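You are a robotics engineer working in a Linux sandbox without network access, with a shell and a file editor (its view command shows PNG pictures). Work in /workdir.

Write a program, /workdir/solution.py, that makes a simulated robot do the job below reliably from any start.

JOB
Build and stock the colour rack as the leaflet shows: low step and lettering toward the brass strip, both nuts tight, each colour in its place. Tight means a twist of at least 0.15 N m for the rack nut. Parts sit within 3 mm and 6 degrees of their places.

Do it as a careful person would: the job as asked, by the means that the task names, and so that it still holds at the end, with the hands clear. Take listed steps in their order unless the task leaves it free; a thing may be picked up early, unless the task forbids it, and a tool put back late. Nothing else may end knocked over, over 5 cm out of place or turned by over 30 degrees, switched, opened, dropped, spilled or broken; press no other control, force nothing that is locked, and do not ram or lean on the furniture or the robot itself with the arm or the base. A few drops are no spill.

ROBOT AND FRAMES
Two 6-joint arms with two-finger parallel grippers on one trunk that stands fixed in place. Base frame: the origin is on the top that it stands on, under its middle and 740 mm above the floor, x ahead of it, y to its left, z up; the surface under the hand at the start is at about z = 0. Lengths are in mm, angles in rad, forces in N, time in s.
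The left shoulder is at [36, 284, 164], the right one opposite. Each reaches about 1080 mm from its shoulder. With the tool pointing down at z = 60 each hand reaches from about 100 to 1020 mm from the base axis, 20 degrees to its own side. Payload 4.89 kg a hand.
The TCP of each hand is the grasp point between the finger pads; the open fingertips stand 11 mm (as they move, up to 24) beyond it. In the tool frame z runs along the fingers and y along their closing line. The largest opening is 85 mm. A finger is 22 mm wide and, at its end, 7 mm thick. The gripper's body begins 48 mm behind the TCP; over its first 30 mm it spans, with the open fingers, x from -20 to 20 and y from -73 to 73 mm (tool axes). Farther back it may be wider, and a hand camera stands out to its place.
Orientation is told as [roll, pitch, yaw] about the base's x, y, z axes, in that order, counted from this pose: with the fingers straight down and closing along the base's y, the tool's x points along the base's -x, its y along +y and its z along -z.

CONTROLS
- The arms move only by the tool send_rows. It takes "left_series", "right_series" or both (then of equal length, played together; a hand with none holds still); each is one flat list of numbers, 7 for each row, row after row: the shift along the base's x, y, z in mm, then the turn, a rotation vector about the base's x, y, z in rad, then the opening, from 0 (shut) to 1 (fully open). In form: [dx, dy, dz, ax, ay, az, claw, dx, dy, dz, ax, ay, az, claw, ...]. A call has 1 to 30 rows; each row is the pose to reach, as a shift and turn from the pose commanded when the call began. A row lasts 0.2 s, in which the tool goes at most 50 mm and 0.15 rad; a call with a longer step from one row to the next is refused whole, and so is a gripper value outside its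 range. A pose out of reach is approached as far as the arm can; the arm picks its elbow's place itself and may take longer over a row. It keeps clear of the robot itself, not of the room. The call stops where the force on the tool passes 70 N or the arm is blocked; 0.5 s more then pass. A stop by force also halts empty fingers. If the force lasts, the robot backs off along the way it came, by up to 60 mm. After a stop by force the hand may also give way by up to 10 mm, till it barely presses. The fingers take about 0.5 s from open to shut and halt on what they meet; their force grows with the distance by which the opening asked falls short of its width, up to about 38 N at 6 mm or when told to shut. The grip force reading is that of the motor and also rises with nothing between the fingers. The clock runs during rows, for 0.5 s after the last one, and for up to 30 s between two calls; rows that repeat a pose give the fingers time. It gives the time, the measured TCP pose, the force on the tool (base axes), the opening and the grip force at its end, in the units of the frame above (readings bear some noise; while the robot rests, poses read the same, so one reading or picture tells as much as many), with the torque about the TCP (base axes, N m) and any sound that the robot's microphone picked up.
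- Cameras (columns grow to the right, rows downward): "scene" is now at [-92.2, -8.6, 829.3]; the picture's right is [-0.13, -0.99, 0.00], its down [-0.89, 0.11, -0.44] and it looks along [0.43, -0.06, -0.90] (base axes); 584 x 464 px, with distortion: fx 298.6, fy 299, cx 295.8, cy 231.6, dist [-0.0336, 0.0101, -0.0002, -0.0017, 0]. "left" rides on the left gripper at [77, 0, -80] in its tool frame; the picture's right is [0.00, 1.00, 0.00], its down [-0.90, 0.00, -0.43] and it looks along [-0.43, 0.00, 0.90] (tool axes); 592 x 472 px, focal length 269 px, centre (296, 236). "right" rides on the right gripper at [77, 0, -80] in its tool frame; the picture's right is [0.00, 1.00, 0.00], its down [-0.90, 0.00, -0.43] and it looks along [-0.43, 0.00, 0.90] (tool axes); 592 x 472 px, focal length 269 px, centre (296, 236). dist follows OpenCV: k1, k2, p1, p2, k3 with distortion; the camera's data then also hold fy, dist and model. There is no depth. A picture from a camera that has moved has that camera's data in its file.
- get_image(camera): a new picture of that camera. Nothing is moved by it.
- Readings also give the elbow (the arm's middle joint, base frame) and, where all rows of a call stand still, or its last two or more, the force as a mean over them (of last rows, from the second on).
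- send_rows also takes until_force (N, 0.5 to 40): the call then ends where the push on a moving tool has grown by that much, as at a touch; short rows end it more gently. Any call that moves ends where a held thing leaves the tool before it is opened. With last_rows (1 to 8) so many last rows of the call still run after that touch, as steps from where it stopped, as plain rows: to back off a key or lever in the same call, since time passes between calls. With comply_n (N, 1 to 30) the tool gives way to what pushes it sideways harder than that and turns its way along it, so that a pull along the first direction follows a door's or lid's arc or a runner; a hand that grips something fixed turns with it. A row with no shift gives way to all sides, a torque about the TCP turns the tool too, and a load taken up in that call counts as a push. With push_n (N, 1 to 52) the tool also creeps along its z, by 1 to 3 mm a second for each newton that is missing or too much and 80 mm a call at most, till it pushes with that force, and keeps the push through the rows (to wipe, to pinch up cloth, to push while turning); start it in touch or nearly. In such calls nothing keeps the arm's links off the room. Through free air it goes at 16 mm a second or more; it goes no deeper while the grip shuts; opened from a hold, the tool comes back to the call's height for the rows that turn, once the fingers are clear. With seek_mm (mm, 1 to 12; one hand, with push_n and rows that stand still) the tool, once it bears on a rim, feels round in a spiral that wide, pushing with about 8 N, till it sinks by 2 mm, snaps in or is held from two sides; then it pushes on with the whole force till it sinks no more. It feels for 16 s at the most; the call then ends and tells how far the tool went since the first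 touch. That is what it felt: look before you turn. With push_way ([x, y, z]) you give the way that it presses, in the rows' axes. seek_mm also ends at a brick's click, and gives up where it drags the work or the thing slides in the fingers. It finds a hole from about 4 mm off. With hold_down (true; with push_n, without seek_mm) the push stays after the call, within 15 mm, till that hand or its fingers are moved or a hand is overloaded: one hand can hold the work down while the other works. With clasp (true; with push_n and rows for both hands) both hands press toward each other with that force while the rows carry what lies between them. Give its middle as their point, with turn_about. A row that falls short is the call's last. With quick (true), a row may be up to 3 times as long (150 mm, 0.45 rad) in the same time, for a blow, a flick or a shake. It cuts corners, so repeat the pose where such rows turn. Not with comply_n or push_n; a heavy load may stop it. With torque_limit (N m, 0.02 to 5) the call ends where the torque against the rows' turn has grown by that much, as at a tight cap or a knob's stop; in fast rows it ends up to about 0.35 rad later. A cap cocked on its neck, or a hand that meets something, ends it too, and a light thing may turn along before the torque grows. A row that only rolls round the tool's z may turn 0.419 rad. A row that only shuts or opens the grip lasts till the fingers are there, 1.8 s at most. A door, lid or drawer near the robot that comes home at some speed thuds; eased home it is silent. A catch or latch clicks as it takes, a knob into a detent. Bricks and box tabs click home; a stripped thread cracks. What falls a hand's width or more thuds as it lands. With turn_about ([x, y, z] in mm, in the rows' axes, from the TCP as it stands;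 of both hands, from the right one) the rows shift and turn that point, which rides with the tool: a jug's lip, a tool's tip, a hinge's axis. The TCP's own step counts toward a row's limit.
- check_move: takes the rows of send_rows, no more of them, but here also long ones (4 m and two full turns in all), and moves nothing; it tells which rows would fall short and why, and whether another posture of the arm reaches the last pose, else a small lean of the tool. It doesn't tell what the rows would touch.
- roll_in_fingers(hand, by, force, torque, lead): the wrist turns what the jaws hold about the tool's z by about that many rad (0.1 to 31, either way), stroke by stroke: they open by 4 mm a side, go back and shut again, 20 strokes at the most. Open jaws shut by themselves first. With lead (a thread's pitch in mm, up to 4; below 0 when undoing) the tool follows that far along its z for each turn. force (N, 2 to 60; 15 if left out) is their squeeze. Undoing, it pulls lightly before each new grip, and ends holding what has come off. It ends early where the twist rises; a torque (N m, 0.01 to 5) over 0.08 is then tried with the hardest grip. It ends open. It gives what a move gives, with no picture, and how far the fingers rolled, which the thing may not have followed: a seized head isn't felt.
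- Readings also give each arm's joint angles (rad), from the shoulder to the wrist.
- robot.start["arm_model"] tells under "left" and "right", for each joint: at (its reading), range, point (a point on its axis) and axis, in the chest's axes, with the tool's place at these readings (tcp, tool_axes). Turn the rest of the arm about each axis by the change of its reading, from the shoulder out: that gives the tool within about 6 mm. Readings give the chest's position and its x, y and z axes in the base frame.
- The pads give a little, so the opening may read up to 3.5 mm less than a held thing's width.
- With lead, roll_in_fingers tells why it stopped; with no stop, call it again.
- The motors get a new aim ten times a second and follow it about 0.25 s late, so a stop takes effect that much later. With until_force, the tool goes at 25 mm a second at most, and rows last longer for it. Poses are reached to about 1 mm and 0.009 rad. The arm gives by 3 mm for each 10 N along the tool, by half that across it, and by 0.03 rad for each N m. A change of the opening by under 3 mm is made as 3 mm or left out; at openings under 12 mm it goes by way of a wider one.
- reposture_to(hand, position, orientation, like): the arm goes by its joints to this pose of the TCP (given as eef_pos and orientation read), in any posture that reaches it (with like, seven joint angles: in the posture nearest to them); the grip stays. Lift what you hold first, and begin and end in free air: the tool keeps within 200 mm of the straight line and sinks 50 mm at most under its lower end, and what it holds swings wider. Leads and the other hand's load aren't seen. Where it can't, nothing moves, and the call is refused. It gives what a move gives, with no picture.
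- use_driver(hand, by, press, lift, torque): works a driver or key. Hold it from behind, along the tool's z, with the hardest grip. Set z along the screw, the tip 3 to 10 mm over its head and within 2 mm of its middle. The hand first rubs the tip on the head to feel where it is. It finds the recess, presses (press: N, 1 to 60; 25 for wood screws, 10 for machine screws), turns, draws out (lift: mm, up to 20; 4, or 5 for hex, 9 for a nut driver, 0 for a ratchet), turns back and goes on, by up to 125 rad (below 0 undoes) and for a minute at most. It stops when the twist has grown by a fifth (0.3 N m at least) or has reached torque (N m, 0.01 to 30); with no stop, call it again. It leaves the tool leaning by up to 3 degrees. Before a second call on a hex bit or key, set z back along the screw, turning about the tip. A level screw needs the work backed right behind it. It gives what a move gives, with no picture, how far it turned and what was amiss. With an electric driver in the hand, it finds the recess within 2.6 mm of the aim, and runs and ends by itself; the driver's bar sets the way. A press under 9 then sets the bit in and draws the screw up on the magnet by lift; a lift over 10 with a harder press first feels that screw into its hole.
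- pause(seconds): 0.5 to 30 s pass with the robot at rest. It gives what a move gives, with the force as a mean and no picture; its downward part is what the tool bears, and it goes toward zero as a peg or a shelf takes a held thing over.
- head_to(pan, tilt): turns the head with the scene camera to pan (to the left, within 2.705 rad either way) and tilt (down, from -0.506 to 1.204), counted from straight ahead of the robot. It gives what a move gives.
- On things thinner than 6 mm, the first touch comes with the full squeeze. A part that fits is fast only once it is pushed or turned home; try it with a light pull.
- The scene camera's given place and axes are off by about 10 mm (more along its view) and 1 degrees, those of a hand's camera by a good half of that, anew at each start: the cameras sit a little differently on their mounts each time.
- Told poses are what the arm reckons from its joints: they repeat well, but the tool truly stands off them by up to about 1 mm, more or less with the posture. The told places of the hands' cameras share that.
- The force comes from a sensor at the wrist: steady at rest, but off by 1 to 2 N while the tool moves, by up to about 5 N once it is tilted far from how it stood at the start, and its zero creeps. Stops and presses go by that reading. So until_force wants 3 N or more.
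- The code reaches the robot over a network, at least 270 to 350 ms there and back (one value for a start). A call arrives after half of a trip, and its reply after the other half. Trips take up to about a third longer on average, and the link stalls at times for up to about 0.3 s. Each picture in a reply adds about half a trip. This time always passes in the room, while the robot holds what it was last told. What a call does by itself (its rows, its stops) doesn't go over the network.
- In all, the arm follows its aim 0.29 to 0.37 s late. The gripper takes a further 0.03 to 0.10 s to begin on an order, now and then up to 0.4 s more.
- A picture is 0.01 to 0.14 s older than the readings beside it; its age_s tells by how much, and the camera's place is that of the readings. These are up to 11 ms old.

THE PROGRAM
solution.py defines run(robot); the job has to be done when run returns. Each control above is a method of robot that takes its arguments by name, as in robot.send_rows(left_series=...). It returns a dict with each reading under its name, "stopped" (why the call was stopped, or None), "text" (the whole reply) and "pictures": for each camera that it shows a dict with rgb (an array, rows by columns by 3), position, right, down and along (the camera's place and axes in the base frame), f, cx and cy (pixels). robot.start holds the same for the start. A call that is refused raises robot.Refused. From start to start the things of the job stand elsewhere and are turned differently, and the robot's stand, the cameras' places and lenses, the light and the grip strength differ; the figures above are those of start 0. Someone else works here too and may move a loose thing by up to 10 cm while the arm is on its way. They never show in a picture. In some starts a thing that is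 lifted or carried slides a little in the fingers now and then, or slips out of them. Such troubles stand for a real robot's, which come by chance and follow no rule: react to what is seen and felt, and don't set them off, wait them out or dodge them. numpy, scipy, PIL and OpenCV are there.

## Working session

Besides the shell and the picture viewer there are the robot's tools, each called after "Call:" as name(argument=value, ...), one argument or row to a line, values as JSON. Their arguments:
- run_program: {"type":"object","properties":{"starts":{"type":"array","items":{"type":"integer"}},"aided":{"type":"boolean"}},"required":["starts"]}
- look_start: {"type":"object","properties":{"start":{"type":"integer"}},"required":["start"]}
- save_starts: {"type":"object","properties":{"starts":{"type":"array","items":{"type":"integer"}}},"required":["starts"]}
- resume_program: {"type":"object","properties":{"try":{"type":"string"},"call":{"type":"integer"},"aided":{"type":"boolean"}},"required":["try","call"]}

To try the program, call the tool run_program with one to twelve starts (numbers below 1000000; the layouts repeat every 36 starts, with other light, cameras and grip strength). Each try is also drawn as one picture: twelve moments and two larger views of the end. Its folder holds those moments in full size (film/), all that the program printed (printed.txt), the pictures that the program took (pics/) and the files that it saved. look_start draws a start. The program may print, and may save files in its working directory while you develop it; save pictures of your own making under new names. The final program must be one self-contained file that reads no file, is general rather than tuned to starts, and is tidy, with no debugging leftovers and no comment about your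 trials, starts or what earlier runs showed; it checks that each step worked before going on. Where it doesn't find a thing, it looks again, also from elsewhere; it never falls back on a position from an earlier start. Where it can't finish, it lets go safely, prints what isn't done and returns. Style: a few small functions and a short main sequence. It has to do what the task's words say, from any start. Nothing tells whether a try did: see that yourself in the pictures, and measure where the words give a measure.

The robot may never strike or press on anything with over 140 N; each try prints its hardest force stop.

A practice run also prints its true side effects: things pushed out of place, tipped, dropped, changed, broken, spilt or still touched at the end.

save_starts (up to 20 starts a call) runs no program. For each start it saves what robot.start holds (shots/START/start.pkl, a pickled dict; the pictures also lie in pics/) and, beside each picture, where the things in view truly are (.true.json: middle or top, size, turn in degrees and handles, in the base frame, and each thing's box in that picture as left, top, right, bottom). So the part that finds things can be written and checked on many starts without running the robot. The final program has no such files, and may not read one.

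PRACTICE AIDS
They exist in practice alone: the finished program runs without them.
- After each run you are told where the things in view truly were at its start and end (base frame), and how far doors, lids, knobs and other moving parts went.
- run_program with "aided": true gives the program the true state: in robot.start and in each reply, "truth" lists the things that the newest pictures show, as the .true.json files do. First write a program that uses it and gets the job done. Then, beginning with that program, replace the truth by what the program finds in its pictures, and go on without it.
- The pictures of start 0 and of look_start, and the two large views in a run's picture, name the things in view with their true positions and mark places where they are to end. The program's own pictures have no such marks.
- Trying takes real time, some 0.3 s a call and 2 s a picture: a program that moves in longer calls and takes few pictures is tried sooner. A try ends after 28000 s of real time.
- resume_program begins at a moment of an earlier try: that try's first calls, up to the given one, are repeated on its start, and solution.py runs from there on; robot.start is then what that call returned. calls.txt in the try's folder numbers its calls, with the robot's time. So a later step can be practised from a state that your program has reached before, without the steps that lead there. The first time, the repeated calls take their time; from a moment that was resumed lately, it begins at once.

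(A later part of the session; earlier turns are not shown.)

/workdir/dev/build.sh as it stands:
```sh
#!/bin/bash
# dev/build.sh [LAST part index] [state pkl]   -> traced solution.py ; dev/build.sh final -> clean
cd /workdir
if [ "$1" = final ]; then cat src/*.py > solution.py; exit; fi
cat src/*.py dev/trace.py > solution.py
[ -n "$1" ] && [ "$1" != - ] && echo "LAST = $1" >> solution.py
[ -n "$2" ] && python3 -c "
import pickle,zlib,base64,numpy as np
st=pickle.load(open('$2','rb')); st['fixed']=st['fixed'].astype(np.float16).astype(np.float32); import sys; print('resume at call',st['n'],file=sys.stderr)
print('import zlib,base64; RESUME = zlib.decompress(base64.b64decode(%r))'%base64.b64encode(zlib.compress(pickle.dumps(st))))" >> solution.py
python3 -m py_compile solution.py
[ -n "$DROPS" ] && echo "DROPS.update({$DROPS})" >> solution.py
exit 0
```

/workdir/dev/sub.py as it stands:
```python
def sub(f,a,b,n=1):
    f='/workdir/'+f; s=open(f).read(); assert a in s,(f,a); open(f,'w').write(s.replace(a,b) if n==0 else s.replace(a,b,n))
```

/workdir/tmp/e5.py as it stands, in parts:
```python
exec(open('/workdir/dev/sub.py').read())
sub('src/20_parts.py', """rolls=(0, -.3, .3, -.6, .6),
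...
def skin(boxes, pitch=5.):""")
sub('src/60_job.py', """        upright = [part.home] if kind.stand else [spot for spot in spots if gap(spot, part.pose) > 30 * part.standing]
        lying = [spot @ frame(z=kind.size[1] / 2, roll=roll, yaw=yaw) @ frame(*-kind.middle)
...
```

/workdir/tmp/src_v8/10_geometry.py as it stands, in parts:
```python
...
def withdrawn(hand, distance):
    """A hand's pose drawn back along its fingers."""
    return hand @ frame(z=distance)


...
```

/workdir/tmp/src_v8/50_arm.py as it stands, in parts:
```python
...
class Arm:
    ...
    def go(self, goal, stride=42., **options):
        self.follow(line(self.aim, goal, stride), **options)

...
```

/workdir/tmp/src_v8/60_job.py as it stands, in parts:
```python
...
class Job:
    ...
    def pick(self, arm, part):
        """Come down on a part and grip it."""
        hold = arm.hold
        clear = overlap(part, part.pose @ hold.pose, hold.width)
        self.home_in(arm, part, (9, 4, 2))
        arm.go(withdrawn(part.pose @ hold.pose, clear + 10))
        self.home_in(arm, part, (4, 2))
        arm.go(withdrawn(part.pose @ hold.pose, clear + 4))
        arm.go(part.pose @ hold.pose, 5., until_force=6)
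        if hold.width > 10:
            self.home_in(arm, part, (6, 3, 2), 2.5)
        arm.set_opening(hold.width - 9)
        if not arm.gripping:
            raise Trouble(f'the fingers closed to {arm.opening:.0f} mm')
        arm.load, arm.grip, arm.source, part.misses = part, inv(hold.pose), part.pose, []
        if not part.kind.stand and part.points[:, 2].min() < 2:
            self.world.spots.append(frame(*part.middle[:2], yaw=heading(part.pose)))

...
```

```bash
cd /workdir && cat dev/ev.sh; W=200 dev/ev.sh runs/057_start78 457 900 | head -120
```

```text
#!/bin/bash
# dev/ev.sh RUNDIR from to : events only
grep -v "   no:\|fit inspect\|until_force': 4\|fit fit_l.*agree 0.[6-9]\|fit fit_l.*agree 1\|fit rack True\|fit measure\|   review\|bias jump" $1/log.txt | awk -v a=${2:-0} -v b=${3:-99999} '{n=substr($1,2)+0} n>=a && n<=b' | sed 's/  */ /g; s/stopped in row/row/; s/; the commanded pose is now the measured one//; s/(right hand): //; s/(left hand): //; s/{.hand.*0.8}//' | cut -c1-${W:-170}
[457 0s] ==== part 4 shelf
[466 946s] find shelf False (array([ 303. , -358. , 243.5]), 'tilt 0.00')
[495 1011s] find shelf False (array([ 303. , -358. , 243.5]), 'tilt 0.00')
[495 1011s] find shelf True (array([ 301.73, -387.1 , 5.5 ]), 'tilt 0.00')
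[497 1048s] LOOKED shelf [ 301.73 -387.1 5.5 ] tilt 0 truth (495, [303.0, -383.0, 22.0], 9.0, 90)
[535 1079s] plan right hand [ 341.23 -380.78 24.09 0. 0. 0.16] w 44 goal [364.77 -25.48 117.83 0. 0. 1.7 ]
[536 1079s] fit fit_level shelf right agree 0.15 [2.38 0.64 0. ] [ 0. 0. -41.]
[536 1079s] !! pick it is not where it was seen
[548 1100s] find silver pot False (array([ 149.62, -189.93, 13. ]), 'tilt 0.00')
[548 1100s] find shelf False (array([ 301.73, -387.1 , 5.5 ]), 'tilt 0.00')
[577 1166s] find shelf False (array([ 301.73, -387.1 , 5.5 ]), 'tilt 0.00')
[577 1166s] find shelf True (array([ 354.91, -379.85, 5.5 ]), 'tilt 0.00')
[579 1203s] LOOKED shelf [ 354.91 -379.85 5.5 ] tilt 0 truth (577, [303.0, -383.0, 22.0], 9.0, 90)
[583 1216s] plan right hand [ 354.91 -379.85 24.09 0. 0. 0.16] w 44 goal [369.77 -65.17 117.83 0. 0. 1.7 ]
[584 1216s] fit fit_level shelf right agree 0.19 [ 1.1 -1.27 0. ] [0. 0. 8.]
[584 1216s] !! pick it is not where it was seen
[596 1237s] find silver pot False (array([ 149.62, -189.93, 13. ]), 'tilt 0.00')
[596 1237s] find shelf True (array([ 352.66, -379.37, 3.55]), 'tilt 0.02')
[598 1251s] LOOKED shelf [ 352.66 -379.37 3.55] tilt 1 truth (596, [303.0, -383.0, 22.0], 9.0, 90)
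[602 1263s] plan right hand [ 352.84 -379.87 28.87 -0. 0.02 -1.4 ] w 18.4 goal [369.77 -65.17 124.57 0. 0. 0.13]
[603 1263s] fit fit_level shelf right agree 0.32 [-0.99 2.95 0. ] [-0. 0. -7.]
[604 1265s] send_rows {} z 67.6 F [-1.1, 0.0, 4.0] open 29.2 row 3 the force on the tool passed its limit at 70 N (the readings are from after the stop) {'stops so far': '1, the hardest at 70 N'} 
[604 1265s] !! pick the right hand did not arrive: row 3 the force on the tool passed its limit at 70 N (the readings are from after the stop)
[605 1266s] send_rows {} z 67.5 F [-1.1, 0.2, 4.0] open 29.2 {'stops so far': '1, the hardest at 70 N'} 
[606 1267s] send_rows {} z 67.9 F [0.7, 0.2, 2.1] open 25.2 {'stops so far': '1, the hardest at 70 N'} 
[607 1269s] send_rows {} z 86.9 F [-0.3, -0.9, 0.5] open 25.2 {'stops so far': '1, the hardest at 70 N'} 
[609 1276s] send_rows {} z 330.6 F [0.2, 0.3, 0.9] open 85.2 {'stops so far': '1, the hardest at 70 N'} 
[610 1278s] send_rows {} z 332.5 F [-0.5, 0.2, 0.9] open 85.2 {'stops so far': '1, the hardest at 70 N'} 
[613 1283s] send_rows {} z 343.8 F [-0.4, -0.6, 0.1] open 85.2 {'stops so far': '1, the hardest at 70 N'} 
[616 1288s] send_rows {} z 341.8 F [-0.8, -0.6, 0.8] open 85.2 {'stops so far': '1, the hardest at 70 N'} 
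[619 1292s] send_rows {} z 338.6 F [-0.7, 0.4, 0.6] open 85.2 {'stops so far': '1, the hardest at 70 N'} 
[622 1298s] send_rows {} z 318.1 F [-0.2, -0.4, 1.0] open 85.2 {'stops so far': '1, the hardest at 70 N'} 
[624 1306s] send_rows {} z 329.6 F [0.2, 0.8, 0.6] open 85.2 {'stops so far': '1, the hardest at 70 N'} 
[625 1313s] send_rows {} z 332.2 F [0.7, 1.0, 0.7] open 85.2 {'stops so far': '1, the hardest at 70 N'} 
[626 1315s] send_rows {} z 332.8 F [0.6, 1.6, 0.4] open 85.2 {'stops so far': '1, the hardest at 70 N'} 
[629 1320s] send_rows {} z 344.4 F [0.4, 0.5, 1.1] open 85.2 {'stops so far': '1, the hardest at 70 N'} 
[632 1325s] send_rows {} z 342.1 F [0.1, 1.1, 0.1] open 85.2 {'stops so far': '1, the hardest at 70 N'} 
[635 1328s] send_rows {} z 338.9 F [0.6, 0.4, 1.2] open 85.2 {'stops so far': '1, the hardest at 70 N'} 
[636 1328s] find shelf False (array([ 351.67, -376.42, 3.55]), 'tilt 0.02')
[636 1328s] find shelf True (array([ 249.28, -395.75, 5.5 ]), 'tilt 0.00')
[638 1364s] send_rows {} z 317.9 F [0.4, 0.9, 0.8] open 85.2 {'stops so far': '1, the hardest at 70 N'} 
[638 1364s] LOOKED shelf [ 249.28 -395.75 5.5 ] tilt 0 truth (636, [297.0, -383.0, 22.0], 9.0, 90)
[691 1410s] send_rows {} z 278.4 F [-0.9, 0.0, 1.2] open 55.2 {'stops so far': '1, the hardest at 70 N'} 
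[692 1412s] send_rows {} z 118.2 F [-0.8, 0.6, 1.0] open 55.2 {'stops so far': '1, the hardest at 70 N'} 
[692 1412s] plan right hand [ 253.25 -395.06 26.11 -0. 0.25 0.17] w 44 goal [369.27 -61.17 119.86 -0. 0.25 1.7 ]
[693 1412s] fit fit_level shelf right agree 0.22 [-1.39 -1.58 0. ] [ 0. 0. -25.]
[694 1414s] send_rows {} z 46.1 F [-0.5, 0.6, 0.7] open 55.2 {'stops so far': '1, the hardest at 70 N'} 
[695 1414s] fit fit_level shelf right agree 0.17 [0.07 0.44 0. ] [ 0. 0. 20.]
[695 1414s] !! pick it is not where it was seen
[696 1416s] send_rows {} z 46.0 F [-0.9, 0.4, 0.8] open 55.2 {'stops so far': '1, the hardest at 70 N'} 
[697 1417s] send_rows {} z 46.0 F [-1.0, 0.4, 0.7] open 51.2 {'stops so far': '1, the hardest at 70 N'} 
[698 1419s] send_rows {} z 65.8 F [-1.3, 0.1, 0.2] open 51.2 {'stops so far': '1, the hardest at 70 N'} 
[700 1424s] send_rows {} z 328.3 F [0.3, 0.1, 1.3] open 85.2 {'stops so far': '1, the hardest at 70 N'} 
[703 1431s] send_rows {} z 329.2 F [-0.2, -1.3, -0.4] open 85.2 {'stops so far': '1, the hardest at 70 N'} 
[706 1435s] send_rows {} z 273.2 F [-0.8, -0.2, 1.0] open 85.2 {'stops so far': '1, the hardest at 70 N'} 
[707 1435s] find shelf True (array([ 296.57, -382.49, 22. ]), 'tilt 1.57')
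[709 1447s] send_rows {} z 197.9 F [-0.6, -1.0, 0.8] open 85.2 {'stops so far': '1, the hardest at 70 N'} 
[712 1452s] send_rows {} z 197.8 F [0.0, 0.2, 0.7] open 85.2 {'stops so far': '1, the hardest at 70 N'} 
[715 1459s] send_rows {} z 197.5 F [-0.1, -0.7, 0.5] open 85.2 {'stops so far': '1, the hardest at 70 N'} 
[716 1459s] fit fit_loose shelf right agree 0.42 [-0.11 3.61 0.71] [-15. 2. -30.]
[716 1459s] fit fit_level shelf right agree 0.42 [ 0.04 -0.06 0. ] [-0. 0. 2.]
[716 1459s] fit fit_loose shelf right agree 0.51 [0.01 1.78 0.69] [-3. 2. -8.]
[716 1459s] fit fit_level shelf right agree 0.51 [-0.2 0.24 -0. ] [0. 0. 2.]
[716 1459s] fit fit_loose shelf right agree 0.39 [ 0.28 2.39 -0.02] [-59. -2. 14.]
[716 1459s] fit fit_level shelf right agree 0.43 [-0.06 -0.37 -0. ] [0. 0. 1.]
[716 1459s] fit fit_loose shelf right agree 0.35 [ 0.52 1.29 -0.46] [-65. 1. 5.]
[716 1459s] fit fit_level shelf right agree 0.37 [ 0.02 -0.71 0. ] [ 0. 0. -0.]
[718 1468s] send_rows {} z 317.8 F [-0.6, -0.5, 0.6] open 85.2 {'stops so far': '1, the hardest at 70 N'} 
[719 1470s] send_rows {} z 318.2 F [-0.7, 0.1, 0.7] open 85.2 {'stops so far': '1, the hardest at 70 N'} 
[719 1470s] LOOKED shelf [ 296.61 -382.87 22. ] tilt 90 truth (716, [297.0, -383.0, 22.0], 9.0, 90)
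[722 1482s] send_rows {} z 284.0 F [0.0, -0.3, 1.0] open 22.0 {'stops so far': '1, the hardest at 70 N'} 
[723 1484s] send_rows {} z 147.9 F [-0.4, -0.2, 0.6] open 22.0 {'stops so far': '1, the hardest at 70 N'} 
[723 1484s] plan right hand [ 296.61 -382.87 52.75 -0. -0. 0.17] w 11 goal [ 353.54 -302.16 49.51 -0.47 0. -0.03]
[724 1484s] fit fit_level shelf right agree 0.42 [ 0.71 -0.67 0. ] [ 0. 0. -1.]
[725 1486s] send_rows {} z 78.9 F [-0.6, -0.1, 0.9] open 22.0 {'stops so far': '1, the hardest at 70 N'} 
[726 1486s] fit fit_level shelf right agree 0.43 [1.46 0.25 0. ] [ 0. 0. -0.]
[727 1488s] send_rows {} z 72.8 F [-0.3, 0.0, 0.9] open 22.0 {'stops so far': '1, the hardest at 70 N'} 
[728 1491s] send_rows {'until_force': 6} z 52.8 F [-0.4, -0.5, 0.9] open 22.0 {'stops so far': '1, the hardest at 70 N'} 
[729 1491s] fit fit_level shelf right agree 0.47 [2.25 0.13 0. ] [0. 0. 1.]
[730 1493s] send_rows {} z 52.8 F [-0.7, -0.5, 2.5] open 10.8 {'stops so far': '1, the hardest at 70 N'} 
[730 1493s] picked, opening 10.8 F [-0.7, -0.5, 2.5]
[731 1494s] send_rows {} z 60.2 F [-0.6, -0.2, -1.1] open 10.8 {'stops so far': '1, the hardest at 70 N'} 
[732 1497s] send_rows {} z 84.5 F [-0.7, -0.3, -1.1] open 10.8 {'stops so far': '1, the hardest at 70 N'} 
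[734 1499s] send_rows {} z 108.6 F [-1.5, -1.0, -1.7] open 10.8 {'stops so far': '1, the hardest at 70 N'} 
[735 1501s] send_rows {} z 109.3 F [-1.7, -0.4, -1.6] open 10.8 {'stops so far': '1, the hardest at 70 N'} 
[736 1502s] send_rows {} z 108.8 F [-1.6, -0.6, -1.6] open 10.8 {'stops so far': '1, the hardest at 70 N'} 
[737 1504s] send_rows {} z 109.1 F [-1.3, -0.4, -2.1] open 10.8 {'stops so far': '1, the hardest at 70 N'} 
[738 1505s] send_rows {} z 109.5 F [-1.2, -0.8, -1.7] open 10.8 {'stops so far': '1, the hardest at 70 N'} 
[739 1508s] send_rows {'until_force': 8} z 77.3 F [-1.0, -1.0, -1.7] open 10.8 {'stops so far': '1, the hardest at 70 N'} 
[740 1513s] lower: True calls 2 [0.5 0.2 0.57] F [-2.8, 0.6, 4.0]
[741 1514s] send_rows {} z 49.4 F [-1.2, -0.8, -0.3] open 18.4 {'stops so far': '1, the hardest at 70 N'} 
[742 1516s] send_rows {} z 81.6 F [-1.6, -0.9, -0.7] open 18.4 {'stops so far': '1, the hardest at 70 N'} 
[744 1520s] send_rows {} z 273.4 F [-0.7, -1.1, 0.5] open 85.2 {'stops so far': '1, the hardest at 70 N'} 
[747 1525s] send_rows {} z 273.3 F [-0.5, 0.0, 1.3] open 85.2 {'stops so far': '1, the hardest at 70 N'} 
[750 1532s] send_rows {} z 273.5 F [-0.9, -0.9, 0.0] open 85.2 {'stops so far': '1, the hardest at 70 N'} 
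[751 1532s] find shelf True (array([ 351.65, -300.03, 5.5 ]), 'tilt 0.00')
[753 1544s] send_rows {} z 316.6 F [-0.1, 0.0, -0.1] open 85.2 {'stops so far': '1, the hardest at 70 N'} 
[754 1546s] send_rows {} z 318.0 F [0.2, -0.6, 0.6] open 85.2 {'stops so far': '1, the hardest at 70 N'} 
[754 1546s] LOOKED shelf [ 351.65 -300.03 5.5 ] tilt 0 truth (751, [352.0, -300.0, 6.0], -2.0, 0)
[757 1557s] send_rows {} z 317.5 F [-0.4, -0.4, 0.5] open 55.2 {'stops so far': '1, the hardest at 70 N'} 
[758 1560s] send_rows {} z 116.0 F [-0.7, 0.0, 0.2] open 55.2 {'stops so far': '1, the hardest at 70 N'} 
[758 1560s] plan right hand [ 351.65 -300.03 24.09 0. 0. -0.03] w 44 goal [369.77 -65.17 117.83 0. 0. 1.7 ]
[760 1562s] send_rows {} z 42.9 F [-0.4, -0.5, 0.5] open 55.2 {'stops so far': '1, the hardest at 70 N'} 
[762 1564s] send_rows {} z 36.9 F [-0.6, -0.5, 0.9] open 55.2 {'stops so far': '1, the hardest at 70 N'} 
[763 1566s] send_rows {'until_force': 6} z 24.0 F [-0.8, -0.9, 0.4] open 55.2 {'stops so far': '1, the hardest at 70 N'} 
[765 1568s] send_rows {} z 24.1 F [-0.4, -0.7, 0.7] open 44.0 {'stops so far': '1, the hardest at 70 N'} 
[765 1568s] picked, opening 44.0 F [-0.4, -0.7, 0.7]
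[766 1570s] send_rows {} z 31.4 F [-0.7, -0.3, -1.1] open 44.0 {'stops so far': '1, the hardest at 70 N'} 
[767 1572s] send_rows {} z 56.0 F [-0.4, -0.6, -0.7] open 44.0 {'stops so far': '1, the hardest at 70 N'} 
[769 1577s] send_rows {} z 265.8 F [-0.1, -1.6, -0.8] open 44.0 {'stops so far': '1, the hardest at 70 N'} 
[772 1582s] send_rows {} z 163.3 F [-0.4, 0.2, -0.5] open 44.0 {'stops so far': '1, the hardest at 70 N'} 
[773 1582s] fit fit_held shelf right agree 0.91 [-1.26 0.01 -2.96] [0. 1. 0.]
[773 1582s] HELD 0.91 [-1.26 0.01 -2.96 0. 0. 0. ]
[774 1585s] send_rows {'until_force': 8} z 150.8 F [-0.4, 0.1, -0.2] open 44.0 {'stops so far': '1, the hardest at 70 N'} 
[775 1590s] lower: True calls 2 [ 0.32 -0.03 0.62] F [-0.1, -0.4, 0.7]
[776 1591s] send_rows {} z 122.4 F [-0.4, -0.3, 3.5] open 44.0 {'stops so far': '1, the hardest at 70 N'} 
[777 1593s] send_rows {} z 120.3 F [-0.2, -0.4, 0.9] open 50.8 {'stops so far': '1, the hardest at 70 N'} 
[778 1594s] send_rows {} z 148.4 F [-0.4, -0.6, 0.4] open 50.8 {'stops so far': '1, the hardest at 70 N'} 
[780 1599s] send_rows {} z 267.6 F [-0.3, -0.8, 0.8] open 85.2 {'stops so far': '1, the hardest at 70 N'} 
[781 1599s] seated [ 0.88 -0.5 0. 0. 0. -0.09]
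```

```bash
cd /workdir && python3 - <<'E'
exec(open('dev/sub.py').read())
sub('src/60_job.py', "arm.go(withdrawn(part.pose @ hold.pose, clear + 10))", "arm.go(withdrawn(part.pose @ hold.pose, clear + 10), 5., until_force=8)")
E
grep -n "clear + 10" src/60_job.py; cat tmp/t17.py; awk 'length>120{print FILENAME": "FNR}' src/*.py; ls runs | tail -50 | tr '\n' ' '
```

```text
295:        arm.go(withdrawn(part.pose @ hold.pose, clear + 10), 5., until_force=8)
exec(open('dev/fake.py').read())
for run in sys.argv[1:]:
    j=load_state(run+'/state00.pkl'); w=j.world; V=survey_views(j,run)
    k=[i for i,v in enumerate(V) if v.arm.name=='left'][0]; V=V[1:k]+V[k+1:]
    oldm=[(p.kind,p.middle,heading(p.pose)) for p in w.parts if p.pose is not None]
    for p in w.parts: p.pose=p.home=None
    out=[]
    for part in sorted(w.parts,key=lambda p:p.kind is NUT):
        r=w.find(V,part)
        if not r: out.append(part.kind.name+' NOT FOUND'); continue
        a=w.fit_loose(part.seen_in(V),part)
        d=min((np.linalg.norm(part.middle-m),wrap(heading(part.pose)-h)) for k,m,h in oldm if k is part.kind)
        if d[0]>1.5 or a<.55: out.append('%s d=%.1f turn %.2f agree %.2f at %s'%(part.kind.name,d[0],d[1],a,part.middle.round()))
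    print(run[5:],out,flush=True)
048_start23 048_start3 048_start5 048_start6 049_start14 049_start37 049_start38 049_start43 049_start44 049_start6 050_start37 050_start39 050_start40 050_start41 050_start44 050_start45 050_start46 050_start47 050_start48 050_start49 050_start51 050_start52 051_start53 051_start54 051_start55 051_start56 051_start57 051_start58 052_start72 052_start73 052_start74 052_start75 052_start76 052_start77 052_start78 052_start79 052_start80 052_start81 053_start77 054_start72 054_start78 054_start79 054_start82 054_start83 054_start84 054_start85 054_start86 055_start72 056_start79 057_start78 
```

```bash
cd /workdir; (time python3 tmp/t17.py runs/050_start{37,39,40,41,44,45} > tmp/o1.txt 2>&1 &) ; time python3 tmp/t17.py runs/054_start{72,78,79,82,83,84} > tmp/o2.txt 2>&1; sleep 15; cat tmp/o1.txt tmp/o2.txt
```

```text
050_start37 ['silver pot d=0.0 turn 0.00 agree 0.50 at [ 130. -135.   13.]']
050_start39 ['orange bottle d=0.0 turn 0.00 agree 0.51 at [148. 110.  34.]', 'silver pot d=0.0 turn 0.00 agree 0.45 at [111.  -4.  13.]', 'teal pot d=0.0 turn 0.00 agree 0.47 at [ 146. -163.   13.]']
050_start40 ['back board d=0.1 turn 0.00 agree 0.54 at [ 594. -448.   69.]']
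050_start41 []
050_start44 ['purple jar d=1.9 turn 0.00 agree 0.65 at [523. 111.  21.]', 'silver pot d=0.0 turn 0.00 agree 0.46 at [284. 119.  13.]']
050_start45 ['back board d=0.0 turn -0.00 agree 0.52 at [ 591. -327.   69.]', 'silver pot d=0.5 turn 0.00 agree 0.54 at [ 155. -125.   13.]', 'nut NOT FOUND']
054_start72 ['shelf d=0.0 turn -0.00 agree 0.39 at [ 593. -330.    5.]']
054_start78 ['back board d=0.0 turn -0.00 agree 0.54 at [ 525. -308.   69.]']
054_start79 []
054_start82 ['silver pot d=0.0 turn 0.00 agree 0.53 at [ 68. -74.  13.]']
054_start83 ['back board d=0.0 turn -0.00 agree 0.53 at [ 609. -299.   69.]', 'silver pot d=2.4 turn 0.00 agree 0.32 at [142. -73.  13.]', 'teal pot d=0.0 turn 0.00 agree 0.49 at [205.  -1.  13.]']
054_start84 []
real	1m36.557s
user	1m30.572s
sys	0m1.763s

real	1m37.072s
user	1m31.063s
sys	0m1.782s
```

```bash
cd /workdir && grep -n "survey\|find nut" runs/050_start45/log.txt | cut -c1-700; dev/build.sh -; tail -3 solution.py
```

```text
1:[72 126s] find nut False False
2:[72 126s] survey plinth(412,-65) side(361,158) side(361,106) shelf(330,-263) shelf(342,-476) shelf(291,-329) nut(170,-43) back(592,-327) red(285,329) orange(283,393) green(81,177) blue(354,238) black(118,267) beige(162,167) purple(83,21) yellow(431,337) gold(246,-24) pink(235,-113) silver(154,-125) teal(267,-169)
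100:[287 735s] find nut True (array([433.97, 212.03,   6.5 ]), 'tilt 0.00')
111:[318 802s] find nut True (array([430.5 , 266.66,   6.5 ]), 'tilt 0.00')
        return inst(j, part)
    Job.install = install
    _run(robot)
```

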